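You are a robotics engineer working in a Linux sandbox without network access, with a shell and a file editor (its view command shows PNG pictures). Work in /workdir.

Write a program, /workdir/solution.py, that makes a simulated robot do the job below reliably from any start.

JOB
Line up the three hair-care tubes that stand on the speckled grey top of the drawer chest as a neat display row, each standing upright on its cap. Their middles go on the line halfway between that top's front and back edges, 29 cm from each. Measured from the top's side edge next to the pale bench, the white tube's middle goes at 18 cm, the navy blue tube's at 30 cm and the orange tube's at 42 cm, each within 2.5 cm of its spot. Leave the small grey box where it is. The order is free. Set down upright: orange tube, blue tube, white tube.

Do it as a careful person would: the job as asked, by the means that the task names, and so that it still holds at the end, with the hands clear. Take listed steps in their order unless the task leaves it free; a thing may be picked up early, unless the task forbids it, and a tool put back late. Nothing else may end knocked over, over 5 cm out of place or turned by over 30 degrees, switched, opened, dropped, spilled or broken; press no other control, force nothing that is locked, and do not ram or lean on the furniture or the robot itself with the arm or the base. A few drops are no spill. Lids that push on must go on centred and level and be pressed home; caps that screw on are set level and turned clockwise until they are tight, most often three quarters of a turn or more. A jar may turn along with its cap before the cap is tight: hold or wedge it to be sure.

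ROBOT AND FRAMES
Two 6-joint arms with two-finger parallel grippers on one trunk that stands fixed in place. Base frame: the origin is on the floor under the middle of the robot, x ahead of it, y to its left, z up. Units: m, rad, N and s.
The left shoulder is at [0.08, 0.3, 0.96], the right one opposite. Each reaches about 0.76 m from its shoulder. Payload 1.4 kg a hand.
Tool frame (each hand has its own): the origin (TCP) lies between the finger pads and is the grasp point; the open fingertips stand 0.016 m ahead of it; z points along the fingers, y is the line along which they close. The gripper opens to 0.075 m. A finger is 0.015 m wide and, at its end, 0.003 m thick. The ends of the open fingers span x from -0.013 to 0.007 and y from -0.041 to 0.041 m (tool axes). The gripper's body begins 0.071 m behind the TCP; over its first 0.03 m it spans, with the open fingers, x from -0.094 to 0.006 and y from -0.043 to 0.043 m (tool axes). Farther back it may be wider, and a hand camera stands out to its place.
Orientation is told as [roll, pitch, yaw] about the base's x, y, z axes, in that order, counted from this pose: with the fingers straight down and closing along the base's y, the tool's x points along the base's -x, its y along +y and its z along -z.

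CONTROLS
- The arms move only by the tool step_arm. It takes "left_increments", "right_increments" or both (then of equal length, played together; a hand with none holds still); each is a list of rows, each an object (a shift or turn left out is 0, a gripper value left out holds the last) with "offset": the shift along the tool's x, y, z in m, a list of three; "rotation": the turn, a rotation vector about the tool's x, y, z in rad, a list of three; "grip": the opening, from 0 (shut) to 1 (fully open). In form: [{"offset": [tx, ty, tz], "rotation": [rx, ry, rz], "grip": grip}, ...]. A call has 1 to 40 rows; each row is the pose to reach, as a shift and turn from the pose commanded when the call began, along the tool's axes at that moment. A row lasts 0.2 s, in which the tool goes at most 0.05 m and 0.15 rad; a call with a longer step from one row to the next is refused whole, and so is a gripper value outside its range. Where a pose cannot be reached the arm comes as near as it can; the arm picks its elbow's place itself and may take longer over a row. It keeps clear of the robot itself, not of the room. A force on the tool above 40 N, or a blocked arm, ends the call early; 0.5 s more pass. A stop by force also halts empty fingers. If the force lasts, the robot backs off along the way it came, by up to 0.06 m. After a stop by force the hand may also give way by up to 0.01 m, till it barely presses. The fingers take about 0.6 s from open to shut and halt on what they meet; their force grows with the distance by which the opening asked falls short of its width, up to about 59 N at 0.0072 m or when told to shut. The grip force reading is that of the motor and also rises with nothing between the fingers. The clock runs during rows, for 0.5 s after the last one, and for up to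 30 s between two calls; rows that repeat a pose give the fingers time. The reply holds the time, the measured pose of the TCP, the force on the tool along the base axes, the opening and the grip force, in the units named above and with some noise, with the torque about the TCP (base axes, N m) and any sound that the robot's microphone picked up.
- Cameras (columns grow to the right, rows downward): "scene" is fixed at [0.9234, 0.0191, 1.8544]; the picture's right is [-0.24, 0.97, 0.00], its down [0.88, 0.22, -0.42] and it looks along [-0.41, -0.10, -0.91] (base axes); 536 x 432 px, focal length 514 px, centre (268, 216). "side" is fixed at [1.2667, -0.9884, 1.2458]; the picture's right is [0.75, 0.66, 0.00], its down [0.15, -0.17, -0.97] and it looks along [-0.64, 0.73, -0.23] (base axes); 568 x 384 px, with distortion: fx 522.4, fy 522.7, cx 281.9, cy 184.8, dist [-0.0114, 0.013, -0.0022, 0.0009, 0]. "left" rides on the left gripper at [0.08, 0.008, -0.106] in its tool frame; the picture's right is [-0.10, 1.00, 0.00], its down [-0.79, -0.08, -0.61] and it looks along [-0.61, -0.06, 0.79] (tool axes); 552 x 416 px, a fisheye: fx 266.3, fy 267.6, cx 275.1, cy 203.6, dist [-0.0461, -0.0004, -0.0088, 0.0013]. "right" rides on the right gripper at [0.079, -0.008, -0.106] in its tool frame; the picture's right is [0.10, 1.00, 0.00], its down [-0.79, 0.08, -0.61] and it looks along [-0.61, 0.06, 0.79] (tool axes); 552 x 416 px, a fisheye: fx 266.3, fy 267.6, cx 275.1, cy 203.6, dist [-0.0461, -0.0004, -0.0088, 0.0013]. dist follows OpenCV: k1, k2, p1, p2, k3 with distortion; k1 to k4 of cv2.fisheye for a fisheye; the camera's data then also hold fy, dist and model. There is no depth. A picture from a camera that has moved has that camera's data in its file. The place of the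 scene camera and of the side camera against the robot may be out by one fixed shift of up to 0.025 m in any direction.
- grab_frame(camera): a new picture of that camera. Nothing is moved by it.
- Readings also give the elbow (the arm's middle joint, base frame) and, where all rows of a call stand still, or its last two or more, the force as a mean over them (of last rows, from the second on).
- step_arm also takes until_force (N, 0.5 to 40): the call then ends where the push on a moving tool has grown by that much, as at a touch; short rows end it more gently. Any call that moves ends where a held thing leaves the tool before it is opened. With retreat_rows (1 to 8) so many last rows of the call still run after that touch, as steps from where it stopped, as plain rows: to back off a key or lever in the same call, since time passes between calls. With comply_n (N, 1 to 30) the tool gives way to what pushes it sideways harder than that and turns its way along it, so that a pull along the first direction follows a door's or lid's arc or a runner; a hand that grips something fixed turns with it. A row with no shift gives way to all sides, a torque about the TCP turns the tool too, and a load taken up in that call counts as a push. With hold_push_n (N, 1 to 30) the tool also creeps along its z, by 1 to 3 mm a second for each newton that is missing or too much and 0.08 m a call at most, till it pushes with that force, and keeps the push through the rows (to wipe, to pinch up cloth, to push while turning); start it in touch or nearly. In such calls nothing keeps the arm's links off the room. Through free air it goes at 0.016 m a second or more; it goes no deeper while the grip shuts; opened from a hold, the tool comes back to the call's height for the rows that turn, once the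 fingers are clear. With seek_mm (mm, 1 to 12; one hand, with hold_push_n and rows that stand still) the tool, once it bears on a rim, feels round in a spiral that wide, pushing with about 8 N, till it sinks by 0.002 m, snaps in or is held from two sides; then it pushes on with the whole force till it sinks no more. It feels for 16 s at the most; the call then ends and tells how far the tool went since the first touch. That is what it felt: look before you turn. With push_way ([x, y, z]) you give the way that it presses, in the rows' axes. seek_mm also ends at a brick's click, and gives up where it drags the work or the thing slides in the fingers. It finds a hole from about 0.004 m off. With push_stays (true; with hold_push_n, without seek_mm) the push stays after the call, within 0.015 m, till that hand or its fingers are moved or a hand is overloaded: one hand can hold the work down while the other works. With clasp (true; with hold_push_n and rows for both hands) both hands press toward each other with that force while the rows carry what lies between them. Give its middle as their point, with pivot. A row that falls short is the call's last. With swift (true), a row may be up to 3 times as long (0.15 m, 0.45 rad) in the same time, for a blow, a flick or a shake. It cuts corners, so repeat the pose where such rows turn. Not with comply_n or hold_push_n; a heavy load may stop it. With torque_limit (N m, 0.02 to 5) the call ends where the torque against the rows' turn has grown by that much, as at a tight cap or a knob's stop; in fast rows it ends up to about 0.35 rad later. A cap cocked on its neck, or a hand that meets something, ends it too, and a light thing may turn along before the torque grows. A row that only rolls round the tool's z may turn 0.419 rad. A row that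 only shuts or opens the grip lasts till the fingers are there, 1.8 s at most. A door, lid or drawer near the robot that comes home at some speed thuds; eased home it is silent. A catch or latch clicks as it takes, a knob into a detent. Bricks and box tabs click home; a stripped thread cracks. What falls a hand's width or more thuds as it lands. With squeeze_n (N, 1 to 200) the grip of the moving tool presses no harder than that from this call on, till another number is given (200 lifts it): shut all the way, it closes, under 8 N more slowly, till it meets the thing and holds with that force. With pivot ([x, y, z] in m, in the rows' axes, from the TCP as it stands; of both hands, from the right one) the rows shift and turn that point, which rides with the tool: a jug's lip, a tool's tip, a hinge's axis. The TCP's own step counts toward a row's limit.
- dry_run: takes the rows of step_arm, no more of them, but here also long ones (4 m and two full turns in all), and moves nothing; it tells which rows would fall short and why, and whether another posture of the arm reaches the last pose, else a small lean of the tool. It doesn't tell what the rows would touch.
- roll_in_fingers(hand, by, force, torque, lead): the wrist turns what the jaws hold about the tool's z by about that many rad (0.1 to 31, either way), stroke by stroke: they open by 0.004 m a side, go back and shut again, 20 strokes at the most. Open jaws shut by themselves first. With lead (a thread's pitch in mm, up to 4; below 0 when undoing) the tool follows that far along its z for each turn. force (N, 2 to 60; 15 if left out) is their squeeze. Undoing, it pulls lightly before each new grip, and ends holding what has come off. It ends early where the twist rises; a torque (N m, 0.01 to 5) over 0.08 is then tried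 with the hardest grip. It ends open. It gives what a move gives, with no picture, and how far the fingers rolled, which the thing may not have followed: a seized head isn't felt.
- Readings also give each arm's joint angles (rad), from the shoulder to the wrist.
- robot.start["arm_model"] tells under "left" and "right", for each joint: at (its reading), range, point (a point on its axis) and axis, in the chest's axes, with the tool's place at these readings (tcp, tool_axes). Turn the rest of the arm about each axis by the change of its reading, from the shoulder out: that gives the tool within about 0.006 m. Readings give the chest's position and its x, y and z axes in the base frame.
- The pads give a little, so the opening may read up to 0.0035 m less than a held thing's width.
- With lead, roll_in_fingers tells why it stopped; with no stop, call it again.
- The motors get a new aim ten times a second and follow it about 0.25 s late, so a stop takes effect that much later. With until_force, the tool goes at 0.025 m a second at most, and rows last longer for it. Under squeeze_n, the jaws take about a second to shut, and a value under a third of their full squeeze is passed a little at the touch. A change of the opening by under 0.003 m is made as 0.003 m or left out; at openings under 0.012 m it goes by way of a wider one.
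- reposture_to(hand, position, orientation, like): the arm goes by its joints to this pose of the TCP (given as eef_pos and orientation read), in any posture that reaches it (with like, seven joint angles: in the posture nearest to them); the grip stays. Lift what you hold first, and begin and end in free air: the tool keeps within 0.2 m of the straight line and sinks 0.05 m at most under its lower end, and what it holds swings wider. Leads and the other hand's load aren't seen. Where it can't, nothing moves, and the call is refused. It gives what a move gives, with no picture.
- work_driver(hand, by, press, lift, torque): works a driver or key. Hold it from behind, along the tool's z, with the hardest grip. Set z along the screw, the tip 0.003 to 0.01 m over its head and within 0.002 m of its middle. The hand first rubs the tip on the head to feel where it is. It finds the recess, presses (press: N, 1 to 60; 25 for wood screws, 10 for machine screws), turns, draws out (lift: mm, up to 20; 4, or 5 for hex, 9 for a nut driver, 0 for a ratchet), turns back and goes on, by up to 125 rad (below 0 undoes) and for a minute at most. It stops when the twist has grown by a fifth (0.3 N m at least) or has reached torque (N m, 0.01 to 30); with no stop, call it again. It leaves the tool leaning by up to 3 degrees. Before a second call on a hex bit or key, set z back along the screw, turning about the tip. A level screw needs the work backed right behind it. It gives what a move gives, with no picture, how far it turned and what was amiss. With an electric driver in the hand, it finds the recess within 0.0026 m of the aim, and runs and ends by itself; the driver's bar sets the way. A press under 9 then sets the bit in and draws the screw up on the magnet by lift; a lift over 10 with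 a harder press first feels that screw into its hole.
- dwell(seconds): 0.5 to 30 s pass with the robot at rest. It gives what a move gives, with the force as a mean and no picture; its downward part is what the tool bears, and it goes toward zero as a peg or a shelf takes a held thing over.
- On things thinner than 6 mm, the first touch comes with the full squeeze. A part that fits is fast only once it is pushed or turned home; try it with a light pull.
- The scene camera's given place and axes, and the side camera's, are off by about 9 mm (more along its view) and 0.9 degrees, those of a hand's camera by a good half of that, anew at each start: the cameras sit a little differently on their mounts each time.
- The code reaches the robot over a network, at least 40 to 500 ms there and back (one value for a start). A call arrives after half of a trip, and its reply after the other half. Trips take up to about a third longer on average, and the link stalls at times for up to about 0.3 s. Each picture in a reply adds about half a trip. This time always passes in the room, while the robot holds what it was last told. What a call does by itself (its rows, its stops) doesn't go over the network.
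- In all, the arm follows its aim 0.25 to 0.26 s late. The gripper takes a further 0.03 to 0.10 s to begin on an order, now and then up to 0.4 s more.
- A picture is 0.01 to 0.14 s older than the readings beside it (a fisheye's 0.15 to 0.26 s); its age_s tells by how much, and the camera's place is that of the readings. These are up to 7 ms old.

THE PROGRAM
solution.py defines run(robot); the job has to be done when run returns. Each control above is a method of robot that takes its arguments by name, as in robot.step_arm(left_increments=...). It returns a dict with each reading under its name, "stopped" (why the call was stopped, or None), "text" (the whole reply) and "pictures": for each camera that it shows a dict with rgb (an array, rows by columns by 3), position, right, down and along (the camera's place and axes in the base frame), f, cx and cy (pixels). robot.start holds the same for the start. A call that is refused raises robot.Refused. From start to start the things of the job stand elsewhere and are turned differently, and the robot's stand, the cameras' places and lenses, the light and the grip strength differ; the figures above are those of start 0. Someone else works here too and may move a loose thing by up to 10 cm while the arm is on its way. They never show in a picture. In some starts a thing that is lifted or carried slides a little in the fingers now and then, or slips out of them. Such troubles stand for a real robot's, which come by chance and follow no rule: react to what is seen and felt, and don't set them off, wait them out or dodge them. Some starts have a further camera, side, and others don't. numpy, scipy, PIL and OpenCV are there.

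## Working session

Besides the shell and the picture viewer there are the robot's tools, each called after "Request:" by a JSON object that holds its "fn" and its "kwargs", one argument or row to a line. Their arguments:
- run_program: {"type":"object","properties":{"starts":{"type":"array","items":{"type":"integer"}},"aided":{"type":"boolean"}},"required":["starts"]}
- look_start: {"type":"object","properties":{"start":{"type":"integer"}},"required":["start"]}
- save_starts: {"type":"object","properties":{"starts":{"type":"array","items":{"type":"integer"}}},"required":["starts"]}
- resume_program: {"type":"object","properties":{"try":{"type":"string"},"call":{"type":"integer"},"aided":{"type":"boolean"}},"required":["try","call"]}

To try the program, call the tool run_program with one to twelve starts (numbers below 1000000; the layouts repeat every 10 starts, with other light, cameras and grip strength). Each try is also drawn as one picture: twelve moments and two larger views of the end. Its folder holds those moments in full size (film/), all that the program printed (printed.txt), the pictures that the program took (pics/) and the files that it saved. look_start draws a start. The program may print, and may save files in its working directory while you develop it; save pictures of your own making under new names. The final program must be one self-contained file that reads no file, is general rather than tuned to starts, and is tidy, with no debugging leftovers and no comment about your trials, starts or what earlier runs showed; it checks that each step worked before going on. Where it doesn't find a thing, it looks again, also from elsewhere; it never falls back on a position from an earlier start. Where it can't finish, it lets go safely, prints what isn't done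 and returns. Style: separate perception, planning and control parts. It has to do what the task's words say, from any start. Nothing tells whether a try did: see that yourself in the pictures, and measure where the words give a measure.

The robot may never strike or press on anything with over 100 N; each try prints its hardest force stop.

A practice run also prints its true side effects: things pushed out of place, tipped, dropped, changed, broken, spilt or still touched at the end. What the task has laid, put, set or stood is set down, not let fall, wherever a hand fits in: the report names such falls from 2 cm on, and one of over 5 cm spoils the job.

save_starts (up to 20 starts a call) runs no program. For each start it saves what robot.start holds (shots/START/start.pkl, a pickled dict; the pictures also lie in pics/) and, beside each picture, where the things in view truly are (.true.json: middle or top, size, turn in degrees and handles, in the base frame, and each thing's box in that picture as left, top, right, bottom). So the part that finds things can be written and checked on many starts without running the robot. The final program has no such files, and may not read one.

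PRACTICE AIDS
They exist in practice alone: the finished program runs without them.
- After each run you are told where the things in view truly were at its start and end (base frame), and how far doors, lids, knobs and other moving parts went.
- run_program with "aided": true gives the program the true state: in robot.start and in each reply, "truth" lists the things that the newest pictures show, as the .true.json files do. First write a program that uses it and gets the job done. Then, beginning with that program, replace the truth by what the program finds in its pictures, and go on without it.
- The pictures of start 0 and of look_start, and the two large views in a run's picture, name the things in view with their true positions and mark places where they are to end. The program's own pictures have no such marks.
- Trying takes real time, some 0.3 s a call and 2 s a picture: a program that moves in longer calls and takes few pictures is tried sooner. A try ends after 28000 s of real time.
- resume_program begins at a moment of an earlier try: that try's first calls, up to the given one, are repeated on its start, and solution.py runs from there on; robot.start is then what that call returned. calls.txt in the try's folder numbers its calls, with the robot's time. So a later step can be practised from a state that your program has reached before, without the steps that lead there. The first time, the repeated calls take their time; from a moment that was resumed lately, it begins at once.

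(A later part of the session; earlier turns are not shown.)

```bash
cd /workdir && cat src/c_plan.py
```

```text
# ----------------------------------------------------------------------------------------------------------
# Planning
# ----------------------------------------------------------------------------------------------------------

SLANT = np.radians(70)      # of the fingers from straight down: keeps the hand's body behind a tube's crimp
GRIP_HEIGHT = 0.09          # above the cap's end, just over the tube's centre of mass
STAND_OFF = 0.11
TRAVEL_HEIGHT = 0.305       # of the TCP above the top: the hand camera then clears the tallest tube
TRAVEL_RADIUS = 0.55
HEADINGS = np.radians(np.arange(-80, 81, 8.0))
MOVE_COST = 3.0

# The open hand as balls in the tool frame: x, y, z, radius.
HAND_BALLS = np.array(
    [(x, side * y, z, radius) for side in (-1, 1) for x, y, z, radius in (
        (-0.003, 0.038, 0.008, 0.009), (-0.008, 0.036, -0.020, 0.015), (-0.010, 0.044, -0.055, 0.019),
        (-0.055, 0.044, -0.058, 0.019), (-0.018, 0.024, -0.088, 0.026), (-0.070, 0.024, -0.088, 0.026))]
    + [(-0.044, 0, -0.125, 0.034), (-0.044, 0, -0.170, 0.038), (-0.100, 0, -0.166, 0.035),
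       (0.035, 0, -0.112, 0.014), (0.082, 0, -0.112, 0.022)])
FOREARM_RADIUS = 0.036


def hand_axes(heading, slant=SLANT):
    """The tool's axes with the fingers pointing toward a heading and closing level."""
    return about_z(heading) @ turn([0.0, -slant, 0.0]) @ FINGERS_DOWN


class Arm:
    """An arm's links: a turning base, three joints that pitch in one plane, and a wrist that yaws and rolls."""

    def __init__(self, start, side):
        model = start["arm_model"][side]
        chest = Pose(np.array(start["chest position"]), np.array(start["chest axes"]).T)
        joints = [index for index, axis in enumerate(model["axis"]) if any(axis)]
        point = chest.apply(np.array(model["point"])[joints])
        axis = np.array(model["axis"])[joints] @ chest.axes.T
        tool = chest @ Pose(np.array(model["tcp"]), np.array(model["tool_axes"]).T)
        centre = point[4] + axis[4] * ((point[5] - point[4]) @ axis[4])
        self.base = point[0] * [1, 1, 0]
        outward = unit((point[3] - self.base) * [1, 1, 0])
        chain = np.array([[(p - self.base) @ outward, p[2]] for p in (*point[1:4], centre)])
        links = np.diff(chain, axis=0)
        self.shoulder, self.lengths = chain[0], np.linalg.norm(links, axis=1)
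        self.wrist = tool.inverse().apply(centre)
        ranges = np.array(model["range"])[joints]
        bends = np.diff(np.r_[0.0, np.arctan2(links[:, 0], links[:, 1] + 1e-9) % (2 * np.pi)])
        bends = (bends + np.pi) % (2 * np.pi) - np.pi
        pitch_ranges = ranges[1:4] + (bends - np.array(model["at"])[joints][1:4])[:, None]
        self.ranges = np.vstack([pitch_ranges, ranges[4:] - ranges[4:].mean(1, keepdims=True)])

    def solve(self, place, axes):
        """For tool poses: the balls that fill hand and forearm, and the slack left in reach and joints (m)."""
        centre = place + axes @ self.wrist
        reach = (centre - self.base) * [1, 1, 0]
        outward = unit(reach)
        across = np.cross(UP, outward)
        fingers = axes[..., 2]
        last = np.arctan2((fingers * outward).sum(-1), fingers[..., 2]) % (2 * np.pi)
        upper, fore, short = self.lengths
        far = np.linalg.norm(reach, axis=-1) - short * np.sin(last) - self.shoulder[0]
        high = centre[..., 2] - short * np.cos(last) - self.shoulder[1]
        span = np.hypot(far, high)
        first = np.arctan2(far, high) - np.arccos(np.clip((upper**2 + span**2 - fore**2) / (2 * upper * span), -1, 1))
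        second = np.arctan2(far - upper * np.sin(first), high - upper * np.cos(first))
        unrolled = np.cross(across, np.sin(last)[..., None] * outward + np.cos(last)[..., None] * UP)
        angles = np.stack([first, second - first, last - second, np.arcsin(np.clip((fingers * across).sum(-1), -1, 1)),
                           np.arccos(np.clip((axes[..., 0] * unrolled).sum(-1), -1, 1))], -1)
        play = np.minimum(angles - self.ranges[:, 0], self.ranges[:, 1] - angles).min(-1)
        back = fore * np.array([0.0, 0.25, 0.5])
        out = (self.shoulder[0] + far)[..., None] - back * np.sin(second)[..., None]
        height = (self.shoulder[1] + high)[..., None] - back * np.cos(second)[..., None]
        forearm = self.base + out[..., None] * outward[..., None, :] + height[..., None] * UP
        hand = place[..., None, :] + HAND_BALLS[:, :3] @ np.swapaxes(axes, -1, -2)
        return np.concatenate([hand, forearm], -2), np.minimum(upper + fore - span, 0.15 * play)

    def overhead(self, place, level):
        """Where the tool travels above a place: clear of the tubes and within reach."""
        reach = (place - self.base) * [1, 1, 0]
        radius = np.linalg.norm(reach, axis=-1, keepdims=True)
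        return self.base + reach * np.minimum(1.0, TRAVEL_RADIUS / radius) + (level + TRAVEL_HEIGHT) * UP

    def rest(self, level):
        return Pose(self.base + [0.27, 0.0, level + TRAVEL_HEIGHT], hand_axes(0.0))


BALL_RADII = np.r_[HAND_BALLS[:, 3], [FOREARM_RADIUS] * 3]


def posts_of(name, tube):
    """A tube as upright posts (x, y, radius, top) that enclose it."""
    make = MAKES[name]
    if is_standing(tube):
        wing = make.crimp / 2 - 0.012
        points, radii = [(0, 0, make.length), (wing, 0, make.length), (-wing, 0, make.length)], [CAP_RADIUS, 0.012, 0.012]
        places = tube.apply(points)
        return np.c_[places[:, :2], radii, places[:, 2]]
    places = tube.apply(np.linspace(0.015, make.length - 0.015, 5)[:, None] * UP)
    return np.c_[places[:, :2], np.linspace(CAP_RADIUS, make.crimp / 2, 5) + 0.003, places[:, 2] + CAP_RADIUS]


def clearance(centres, radii, posts):
    """The least gap between a set of balls and the posts, for each set."""
    gap = np.full(centres.shape[:-1], np.inf)
    for x, y, radius, top in posts:
        beside = np.hypot(centres[..., 0] - x, centres[..., 1] - y) - radius
        above = centres[..., 2] - top
        gap = np.minimum(gap, np.where(above > 0, np.hypot(np.maximum(beside, 0), above), beside))
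    return (gap - radii).min(-1)


def strain(gap, slack):
    """The cost of passing things closely or of working at the end of the arm's range."""
    cost = 12 * np.maximum(0, 1 - gap / 0.04)**2 + 8 * np.maximum(0, 1 - slack / 0.035)**2
    return np.where((gap < 0.003) | (slack < 0.004), np.inf, cost)


@dataclass(frozen=True)
class Move:
    """One hand takes one standing tube along a path of (x, y, heading), low over the top."""
    name: str
    side: str
    path: np.ndarray
    cost: float

    def outcome(self, layout):
        tube = layout.tubes[self.name]
        end = Pose(np.r_[self.path[-1, :2], tube.place[2]], about_z(self.path[-1, 2] - self.path[0, 2]) @ tube.axes)
        return layout.with_tube(self.name, end)


def total_cost(moves):
    return sum(move.cost for move in moves)


def outcome(layout, moves):
    for move in moves:
        layout = move.outcome(layout)
    return layout


def open_places(layout, spacing):
    """A grid of places well inside the top, from the robot's edge to just beyond the row."""
    grid = np.mgrid[-TOP_DEPTH / 2 + 0.065:0.05:spacing, -TOP_WIDTH / 2 + 0.06:TOP_WIDTH / 2 - 0.055:spacing]
    places = np.c_[grid.reshape(2, -1).T, np.zeros(grid[0].size)]
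    facing = 1 if layout.top.axes[0, 0] > 0 else -1
    return layout.top.apply(places * [facing, 1, 1])


class Planner:
    def __init__(self, arms):
        self.arms = arms

    def posts(self, layout, name, side):
        """All that a hand has to keep clear of while it handles the named tube."""
        level = layout.top.place[2]
        robot = [(*self.arms[side].base[:2], 0.06, level + 0.1)]
        robot += [(*arm.rest(level).place[:2] - [0.06, 0], 0.08, level + 0.6)
                  for other, arm in self.arms.items() if other != side]
        tubes = [posts_of(other, tube) for other, tube in layout.tubes.items() if other != name]
        return np.vstack([robot, layout.clutter, *tubes])

    def lane(self, side, foot, headings):
        """Balls and slack on the way between a grip, its stand-off and the travel height, per heading."""
        arm = self.arms[side]
        grip = foot + GRIP_HEIGHT * UP
        stand_off = grip - STAND_OFF * direction(headings)
        above = arm.overhead(stand_off, foot[2])
        places = np.concatenate([np.linspace(grip, stand_off, 5), np.linspace(stand_off, above, 4)[1:]])
        return arm.solve(places, hand_axes(headings))

    def best_lanes(self, side, foot, posts):
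        balls, slack = self.lane(side, foot, HEADINGS)
        askew = HEADINGS - bearing(foot - self.arms[side].base)
        costs = strain(clearance(balls, BALL_RADII, posts).min(0), slack.min(0)) + askew**2
        order = [k for k in np.argsort(costs)[:3] if np.isfinite(costs[k])]
        return HEADINGS[order], costs[order]

    def sweep(self, side, level, start, end):
        """The tube's foot, the arm's balls and its slack along straight legs between (x, y, heading)s."""
        way = np.linspace(start, end, 10)
        feet = way * [1, 1, 0] + level * UP
        return (feet, *self.arms[side].solve(feet + GRIP_HEIGHT * UP, hand_axes(way[..., 2])))

    def legs(self, side, foot, lanes, corners, posts):
        """For each corner, the best of the lanes at a place to start or end a straight leg with, and its cost."""
        headings, costs = lanes
        ends = np.c_[np.tile(foot[:2], (len(headings), 1)), headings][:, None]
        feet, balls, slack = self.sweep(side, foot[2], ends, corners)
        gap = np.minimum(clearance(balls, BALL_RADII, posts), clearance(feet[..., None, :], 0.03, posts))
        way = corners - ends
        costs = (costs[:, None] + strain(gap.min(0), slack.min(0)) / 2
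                 + 3 * np.linalg.norm(way[..., :2], axis=-1) + 0.3 * np.abs(way[..., 2]))
        return ends[costs.argmin(0), 0], costs.min(0)

    def carry(self, layout, name, side, end, grip_heading=None):
        """The cheapest move of a tube to a place with one hand, straight or round one corner; None if it has none."""
        start = np.r_[layout.tubes[name].place[:2], end[2]]
        posts = self.posts(layout, name, side)
        takes = self.best_lanes(side, start, posts) if grip_heading is None else (np.array([grip_heading]), np.zeros(1))
        leaves = self.best_lanes(side, end, posts)
        if not len(takes[0]) or not len(leaves[0]):
            return None
        best = None
        for places in (start + end)[None] / 2, open_places(layout, 0.05):
            radial = bearing(places - self.arms[side].base)
            corners = np.vstack([np.c_[places[:, :2], radial + askew] for askew in np.radians([-32, -16, 0, 16, 32])])
            firsts, first_costs = self.legs(side, start, takes, corners, posts)
            lasts, last_costs = self.legs(side, end, leaves, corners, posts)
            costs = MOVE_COST + first_costs + last_costs
            k = int(costs.argmin())
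            if costs[k] < (best.cost if best else np.inf):
                best = Move(name, side, np.array([firsts[k], corners[k], lasts[k]]), float(costs[k]))
            if best and best.cost < MOVE_COST + takes[1][0] + leaves[1][0] + 3 * flat_distance(start, end) + 0.4:
                break
        return best

    def move_to(self, layout, name, end):
        moves = [self.carry(layout, name, side, end) for side in self.arms]
        return min(filter(None, moves), key=lambda move: move.cost, default=None)

    def in_order(self, layout, names, known):
        """Straight to their spots: as many of the named tubes as can go there, in the cheapest order."""
        plans = [[]]
        for name in names:
            key = (name, frozenset(names))
            if key not in known:
                known[key] = self.move_to(layout, name, layout.spot(name))
            if known[key]:
                rest = [other for other in names if other != name]
                plans.append([known[key]] + self.in_order(known[key].outcome(layout), rest, known))
        return min(plans, key=lambda moves: (-len(moves), total_cost(moves)))

    def swept_balls(self, moves, level):
        """Centres and radii of all that the hand and its tube pass through in these moves."""
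        parts = [np.zeros((0, 4))]
        for move in moves:
            feet, balls, _ = self.sweep(move.side, level, move.path[:-1], move.path[1:])
            lanes = [self.lane(move.side, np.r_[x, y, level], np.array([heading]))[0] for x, y, heading in move.path[::2]]
            for centres, radii in [(feet, 0.035)] + [(group, BALL_RADII) for group in (balls, *lanes)]:
                parts.append(np.c_[centres.reshape(-1, 3), np.broadcast_to(radii, centres.shape[:-1]).ravel()])
        swept = np.vstack(parts)
        return swept[:, :3], swept[:, 3]

    def with_parking(self, layout, names, parked):
        """Plans that park one tube out of the way, bring the others to their spots, and the parked one last."""
        level = layout.top.place[2]
        without = replace(layout, tubes={name: tube for name, tube in layout.tubes.items() if name != parked})
        between = self.in_order(without, [name for name in names if name != parked], {})
        centres, radii = self.swept_balls(between, level)
        after = outcome(without, between)
        tube, spot = layout.tubes[parked], layout.spot(parked)
        options = []
        for place in open_places(layout, 0.05):
            gap = clearance(centres, radii, [(*place[:2], 0.033, level + MAKES[parked].length)]) if between else np.inf
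            lanes = [min((cost for side in self.arms
                          for cost in self.best_lanes(side, place, self.posts(state, parked, side))[1]), default=np.inf)
                     for state in (layout, after)]
            near_edge = 40 * max(0.0, 0.1 - layout.inset(place))
            extra = float(strain(gap, np.inf)) + near_edge
            detour = flat_distance(tube.place, place) + flat_distance(place, spot)
            if np.isfinite(extra + sum(lanes)) and flat_distance(tube.place, place) > 0.04:
                options.append((extra + sum(lanes) + 3 * detour, extra, place))
        for _, extra, place in sorted(options, key=lambda option: option[0])[:8]:
            aside = self.move_to(layout, parked, place)
            back = aside and self.move_to(after.with_tube(parked, aside.outcome(layout).tubes[parked]), parked, spot)
            if back:
                yield [replace(aside, cost=aside.cost + extra), *between, back]

    def next_move(self, layout, names):
        """The first move of the best plan for the named standing tubes, or None."""
        def rank(moves):
            return len(set(names) - {move.name for move in moves}), total_cost(moves)

        plans = [self.in_order(layout, names, {})]
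        if rank(plans[0]) > (0, (len(names) + 1) * (MOVE_COST + 1)):
            for parked, tube in layout.tubes.items():
                if is_standing(tube):
                    plans.extend(self.with_parking(layout, names, parked))
        moves = min(plans, key=rank)
        return moves[0] if moves else None
```

```bash
cd /workdir && cat solution.py; cat dev/cam.py dev/truthlay.py dev/plotplan.py montage.py
```

```text
import sys,os,time,pickle
sys.path.insert(0,'/workdir/dev')
import numpy as np
from kin import *
np.set_printoptions(suppress=True,linewidth=200)
def run(robot):
    st=robot.start
    last=[st]; log=[]
    def pose(h):
        return np.array(last[0][h+'_eef_pos']),from_rpy(last[0][h+'_orientation'])
    cmd={h:list(pose(h)) for h in ('left','right')}
    def tube(name): return [t for t in last[0]['truth'] if name in t['name']][0]
    def go(h,p,R,grip=None,step=.03,tag=None,**kw):
        p0,R0=cmd[h]
        dp=R0.T@(np.array(p)-p0); dr=rotv(R0.T@R)
        n=int(max(1,np.ceil(np.linalg.norm(dp)/step),np.ceil(np.linalg.norm(dr)/.1)))
        rows=[dict(offset=list(dp*(i+1)/n),rotation=list(dr*(i+1)/n)) for i in range(n)]
        if grip is not None:
            for r in rows: r['grip']=grip
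        r=robot.step_arm(**{h+'_increments':rows},**kw); last[0]=r
        cmd[h]=[np.array(p),R]
        if tag:
            p1,R1=pose(h); t=tube(name)
            print(tag,'z',round(p1[2]-.87,3),'err',np.round((p1-p)*1000).astype(int),np.round(np.degrees(rotv(R1@R.T)),1),r['stopped'],'w',r[h+'_width'],r[h+'_grasp_force'],t['centre'],t['tilt'],t['yaw'])
    def snap(tag,cams):
        for c in cams:
            r=robot.grab_frame(camera=c); log.append((tag,c,r,last[0]))
    for h,name,trials in (('right','white',[(0,.075),(0,.09),(0,.105),(0,.12),(0,.14),(20,.1),(40,.1),(55,.1)]),('left','navy',[(0,.075),(0,.09),(0,.11),(0,.13),(-20,.1),(-40,.1),(-60,.1)])):
        p,R0=pose(h); home=p+[0,0,.15]
        go(h,home,R0)
        for rel,z in trials:
            t=tube(name); yaw=np.radians(t['yaw']-90-rel); u=np.array([np.cos(yaw),np.sin(yaw),0]); R=tool(yaw,np.radians(70))
            G=np.r_[t['centre'][:2],.87+z]
            if cmd[h][0] is home or np.allclose(cmd[h][0],home): go(h,G-u*.12+[0,0,.1],R)
            go(h,G-u*.1,R); snap((name,rel,z,'pre'),[h])
            go(h,G-u*.045,R,step=.015)
            if z==.1: snap((name,rel,z,'near'),[h])
            go(h,G,R,step=.015,tag=f'{name} {rel} {z} in')
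            go(h,G,R,grip=0,squeeze_n=25,tag='   shut')
            if z==.1 or z==.09:
                go(h,G+[0,0,.04],tool(yaw,np.radians(73.5)),tag='   lift',step=.02); snap((name,rel,z,'lift'),[h])
                go(h,G,R,tag='   down',step=.01)
            go(h,G,R,grip=1,tag='   open')
            go(h,G-u*.1,R,step=.015,tag='   back')
        go(h,cmd[h][0]+[0,0,.15],cmd[h][1]); go(h,home,R0)
    pickle.dump(log,open('log.pkl','wb'))
import numpy as np,cv2
from kin import *
def project(pic,P,R=None,t=None):
    R=np.array([pic['right'],pic['down'],pic['along']]) if R is None else R
    t=pic['position'] if t is None else t
    c=(np.asarray(P)-t)@R.T
    if pic.get('model')=='fisheye':
        r=np.hypot(c[...,0],c[...,1]); th=np.arctan2(r,c[...,2]); k=pic['dist']
        s=th*(1+k[0]*th**2+k[1]*th**4+k[2]*th**6+k[3]*th**8)/np.maximum(r,1e-9)
        x,y=c[...,0]*s,c[...,1]*s
    else:
        x,y=c[...,0]/c[...,2],c[...,1]/c[...,2]
        if 'dist' in pic:
            k1,k2,p1,p2,k3=pic['dist']; r2=x*x+y*y; g=1+k1*r2+k2*r2**2+k3*r2**3
            x,y=x*g+2*p1*x*y+p2*(r2+2*x*x),y*g+p1*(r2+2*y*y)+2*p2*x*y
    return np.stack([pic['f']*x+pic['cx'],pic.get('fy',pic['f'])*y+pic['cy']],-1)
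import numpy as np
def layout_from_truth(S,things,top=None):
    tubes={};cl=[]
    for t in things:
        if 'worktop' in t['name']: top=S.Pose(np.array(t['top']),np.eye(3))
        elif t['name'].endswith('tube'):
            n=t['name'].split()[0]
            tubes[n]=S.Pose(np.array([*t['centre'][:2],t['foot_top_z'][0]-.007]),S.about_z(np.radians(t['yaw'])))
        elif 'box' in t['name']: cl.append((*t['centre'][:2],.039,.998))
    return S.Layout(top,tubes,np.array(cl).reshape(-1,4))
import sys,time,pickle,json; sys.path.insert(0,'/workdir/dev'); sys.path.insert(0,'/workdir')
import core as S, numpy as np, cv2
from truthlay import *
from montage import mont
np.set_printoptions(precision=3,suppress=True,linewidth=200)
def draw(P,lay,m):
    im=np.full((400,400,3),255,np.uint8); k=520
    px=lambda p:(int(200-(p[1])*k),int(400-(p[0]-.12)*k))
    c=lay.top.apply([[-.29,-.3,0],[-.29,.3,0],[.29,.3,0],[.29,-.3,0]]); cv2.polylines(im,[np.array([px(p) for p in c])],True,(120,120,120))
    posts=P.posts(lay,m.name,m.side); arm=P.arms[m.side]
    pts=np.concatenate([np.linspace(m.path[i],m.path[i+1],12) for i in range(len(m.path)-1)])
    pl=np.c_[pts[:,:2],np.full(len(pts),.96)]
    balls,slack=arm.solve(pl,S.hand_axes(pts[:,2])); gap=S.clearance(balls,S.BALL_RADII,posts)
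    for i,col in ((0,(0,160,0)),(-1,(0,0,255))):
        for b,r in zip(balls[i],S.BALL_RADII): cv2.circle(im,px(b),int(r*k),col,1)
    for p in posts: cv2.circle(im,px(p),int(p[2]*k),(200,0,0),-1)
    cv2.polylines(im,[np.array([px(p) for p in m.path])],False,(0,0,0),2)
    cv2.putText(im,f'{m.name} {m.side} c{m.cost:.1f} gap {gap[0]*1e3:.0f} {gap.min()*1e3:.0f} {gap[-1]*1e3:.0f} sl {slack.min()*1e3:.0f}',(3,15),0,.5,(0,0,0))
    return im
if __name__=='__main__':
  ims=[]
  for s in map(int,sys.argv[1:]):
    d=pickle.load(open(f'shots/{s}/start.pkl','rb'))
    lay=layout_from_truth(S,json.load(open(f'shots/{s}/pics/000_scene.true.json'))['things'])
    P=S.Planner({h:S.Arm(d,h) for h in ('left','right')})
    row=[]
    for k in range(5):
        names=[n for n in S.MAKES if lay.miss(n)>.01]
        if not names: row.append(np.zeros((400,400,3),np.uint8)); continue
        t=time.time(); m=P.next_move(lay,names); print(s,m.name,m.side,round(m.cost,1),round(time.time()-t,1))
        row.append(draw(P,lay,m)); lay=m.outcome(lay)
    ims+=row
  mont(ims,5,'pics/a.png')
import pickle,sys,numpy as np,cv2
from PIL import Image
def mont(ims,cols,path):
    h=max(i.shape[0] for i in ims); w=max(i.shape[1] for i in ims)
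    rows=(len(ims)+cols-1)//cols
    M=np.zeros((rows*h,cols*w,3),np.uint8)
    for k,i in enumerate(ims):
        M[k//cols*h:k//cols*h+i.shape[0],k%cols*w:k%cols*w+i.shape[1]]=i
    Image.fromarray(M).save(path)
if __name__=='__main__':
    for a in (0,10):
        ims=[]
        for s in range(a,a+10):
            d=pickle.load(open(f'shots/{s}/start.pkl','rb'))
            im=d['pictures']['scene']['rgb'].copy()
            cv2.putText(im,str(s),(5,25),0,0.9,(255,255,0),2)
            ims.append(im); print(s,list(d['pictures']),im.shape,d['pictures']['scene']['position'],d['pictures']['scene']['f'],d['pictures']['scene'].get('dist'),d['left_eef_pos'],d['right_eef_pos'])
        mont(ims,4,f'pics/m{a}.png')
```

```bash
cd /workdir && python3 montage.py | cut -c1-200 | head -20; ls pics; cat shots/0/pics/000_scene.true.json | head -c 2500
```

```text
0 ['scene', 'right', 'left', 'side'] (432, 536, 3) [0.9234 0.0191 1.8544] 514.0 None [0.3056, 0.2994, 0.8847] [0.3064, -0.3002, 0.8846]
1 ['scene', 'right', 'left', 'side'] (432, 536, 3) [0.6474 0.1756 1.9214] 578.3 None [0.3058, 0.3005, 0.8847] [0.3063, -0.2997, 0.8842]
2 ['scene', 'right', 'left', 'side'] (432, 536, 3) [0.9423 0.08   1.8717] 537.5 None [0.3073, 0.3005, 0.8851] [0.3067, -0.3024, 0.8847]
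3 ['scene', 'right', 'left', 'side'] (432, 536, 3) [0.6191 0.0976 1.9591] 517.7 None [0.3079, 0.3022, 0.8854] [0.3059, -0.3001, 0.8844]
4 ['scene', 'right', 'left', 'side'] (432, 536, 3) [0.679  0.0974 1.9143] 565.3 None [0.3069, 0.3024, 0.8847] [0.3074, -0.3017, 0.8845]
5 ['scene', 'right', 'left', 'side'] (432, 536, 3) [ 0.9985 -0.0353  2.2133] 587.5 None [0.3053, 0.3024, 0.8847] [0.3031, -0.2996, 0.884]
6 ['scene', 'right', 'left', 'side'] (432, 536, 3) [1.1078 0.4376 1.6657] 533.3 None [0.3085, 0.3013, 0.8845] [0.306, -0.3003, 0.8842]
7 ['scene', 'right', 'left', 'side'] (432, 536, 3) [0.866  0.0199 1.8763] 453.4 None [0.3061, 0.3005, 0.8847] [0.3062, -0.3002, 0.8846]
8 ['scene', 'right', 'left', 'side'] (432, 536, 3) [0.6243 0.0841 1.9215] 572.2 None [0.3941, 0.2991, 0.8907] [0.3069, -0.2999, 0.8848]
9 ['scene', 'right', 'left', 'side'] (432, 536, 3) [ 1.082  -0.0383  2.2097] 593.5 None [0.3059, 0.3003, 0.8852] [0.3065, -0.3004, 0.8846]
10 ['scene', 'right', 'left', 'side'] (432, 536, 3) [0.6696 0.1891 1.9024] 556.2 None [0.3055, 0.3001, 0.8848] [0.3065, -0.3003, 0.8846]
11 ['scene', 'right', 'left', 'side'] (432, 536, 3) [0.7524 0.0896 1.9206] 581.9 None [0.3056, 0.3001, 0.8848] [0.3063, -0.2998, 0.8843]
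12 ['scene', 'right', 'left', 'side'] (432, 536, 3) [0.9756 0.0749 1.8577] 520.1 None [0.3071, 0.2978, 0.8854] [0.3072, -0.3008, 0.8848]
13 ['scene', 'right', 'left', 'side'] (432, 536, 3) [0.8752 0.0265 1.9043] 539.0 None [0.3084, 0.2997, 0.885] [0.3064, -0.3015, 0.8842]
14 ['scene', 'right', 'left', 'side'] (432, 536, 3) [0.83   0.1633 1.8728] 590.3 None [0.3073, 0.3006, 0.8848] [0.3072, -0.302, 0.8844]
15 ['scene', 'right', 'left', 'side'] (432, 536, 3) [0.8519 0.0163 1.895 ] 483.6 None [0.3111, 0.3008, 0.8877] [0.3039, -0.3015, 0.8846]
16 ['scene', 'right', 'left', 'side'] (432, 536, 3) [ 0.9123 -0.1256  1.9085] 387.2 None [0.308, 0.3029, 0.8849] [0.306, -0.3018, 0.8843]
17 ['scene', 'right', 'left', 'side'] (432, 536, 3) [0.871  0.0779 1.8717] 540.4 None [0.3068, 0.2979, 0.8852] [0.3062, -0.3001, 0.8845]
18 ['scene', 'right', 'left', 'side'] (432, 536, 3) [0.5926 0.1316 1.9173] 587.8 None [0.3939, 0.3028, 0.8907] [0.3066, -0.2997, 0.8846]
19 ['scene', 'right', 'left', 'side'] (432, 536, 3) [0.9071 0.1948 1.8869] 577.4 None [0.3055, 0.3005, 0.8846] [0.3067, -0.2977, 0.8847]
a.png
b.png
m0.png
m10.png
side.png
z.png
{"time_s": 0.0, "things": [{"name": "orange conditioner tube", "centre": [0.5, -0.018, 0.969], "size": [0.067, 0.045, 0.183], "yaw": 110.0, "tilt": 0, "foot_top_z": [0.877, 1.06], "box": [299, 177, 337, 231]}, {"name": "supply chest worktop", "top": [0.62, 0.02, 0.87], "size": [0.592, 0.56], "yaw": 90.0}, {"name": "navy hair mask tube", "centre": [0.52, 0.112, 0.974], "size": [0.07, 0.045, 0.193], "yaw": 60.0, "tilt": 0, "foot_top_z": [0.877, 1.07], "box": [360, 190, 408, 255]}, {"name": "white scalp cream tube", "centre": [0.51, -0.158, 0.959], "size": [0.066, 0.045, 0.163], "yaw": 130.0, "tilt": 0, "foot_top_z": [0.877, 1.04], "box": [223, 165, 257, 220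]}, {"name": "scalp cream flip lid", "centre": [0.51, -0.158, 0.873], "handles": [[0.528, -0.143, 0.875]], "moves": "turns", "axis": [-0.64, 0.77, 0.0], "pivot": [0.493, -0.173, 0.877], "now": -0.0, "shut_open": [0.0, 150.0]}, {"name": "hair mask flip lid", "centre": [0.52, 0.112, 0.873], "handles": [[0.54, 0.1, 0.875]], "moves": "turns", "axis": [0.5, 0.87, 0.0], "pivot": [0.5, 0.123, 0.877], "now": -0.0, "shut_open": [0.0, 150.0]}, {"name": "conditioner flip lid", "centre": [0.5, -0.018, 0.873], "handles": [[0.522, -0.01, 0.875]], "moves": "turns", "axis": [-0.34, 0.94, 0.0], "pivot": [0.479, -0.026, 0.877], "now": -0.0, "shut_open": [0.0, 150.0]}]}
```

View /workdir/pics/m0.png

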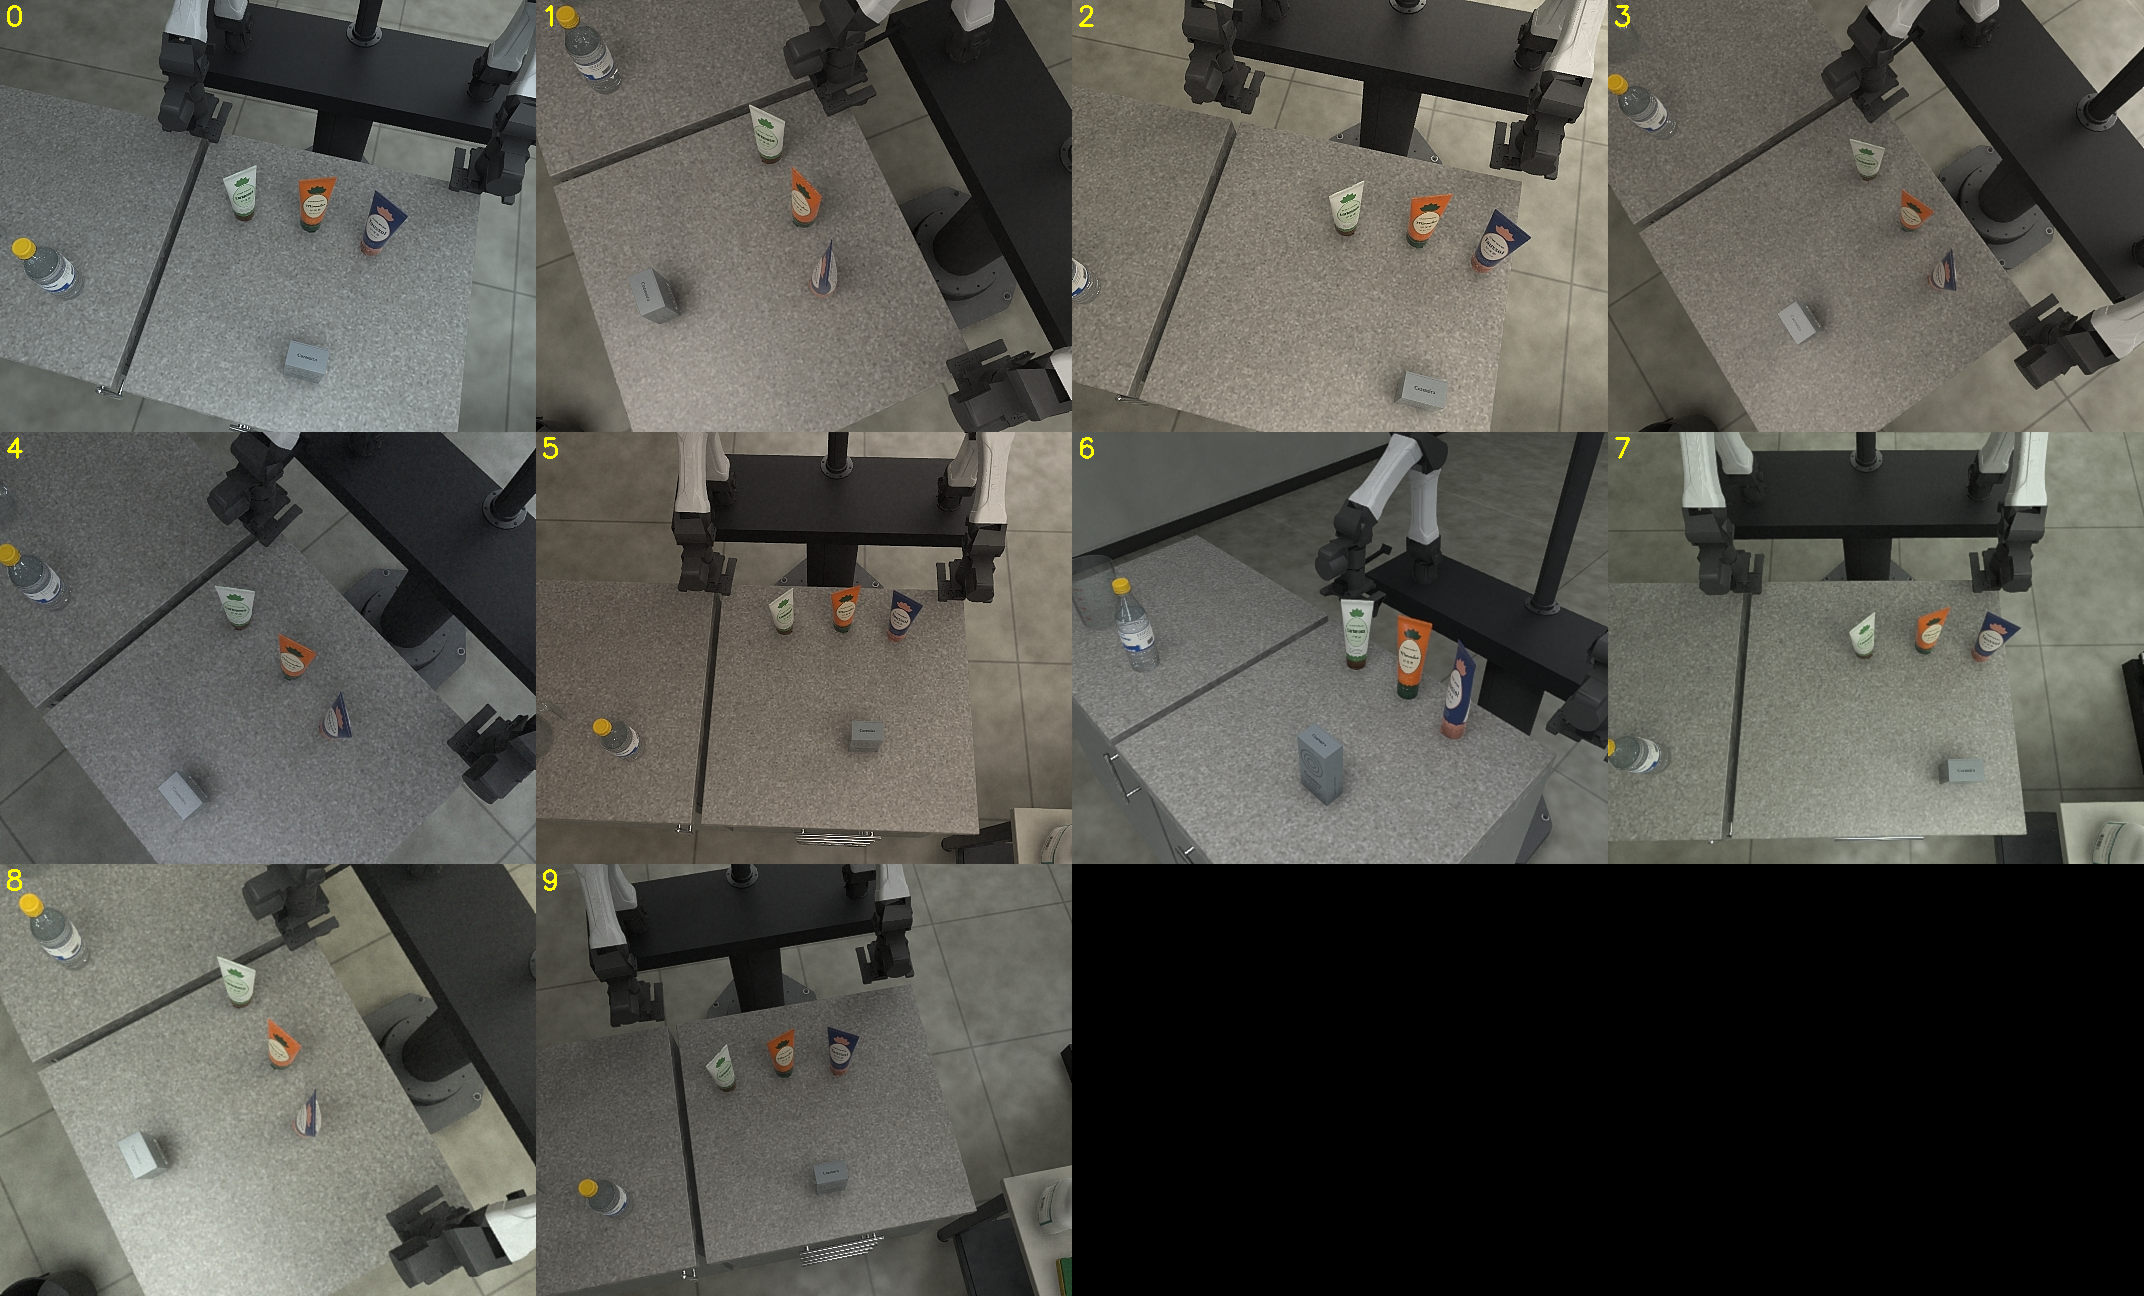

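```bash
cd /workdir && python3 - <<'E'
import re
p='src/c_plan.py'; s=open(p).read()
s=s.replace("cost = 12 * np.maximum(0, 1 - gap / 0.04)**2 + 8 * np.maximum(0, 1 - slack / 0.035)**2","cost = 4 * np.maximum(0, 0.04 / np.maximum(gap, 0.003) - 1)**1.5 + 8 * np.maximum(0, 1 - slack / 0.035)**2")
open(p,'w').write(s)
E
cat src/a_head.py src/c_plan.py > dev/core.py; time python3 dev/plotplan.py 0 1 3 4 6
```

```text
0 orange left 8.0 0.8
0 navy left 3.4 0.3
0 white left 4.2 0.2
1 orange right 5.3 1.1
1 navy left 3.4 0.4
1 white left 4.4 0.2
3 orange left 11.2 6.4
3 navy left 3.7 0.4
3 white left 4.1 0.2
4 orange left 4.7 1.1
4 navy left 3.4 0.4
4 white left 4.3 0.2
6 orange right 15.3 3.9
6 navy left 3.7 0.4
6 white left 4.1 0.2
real	0m16.635s
user	0m15.678s
sys	0m1.072s
```

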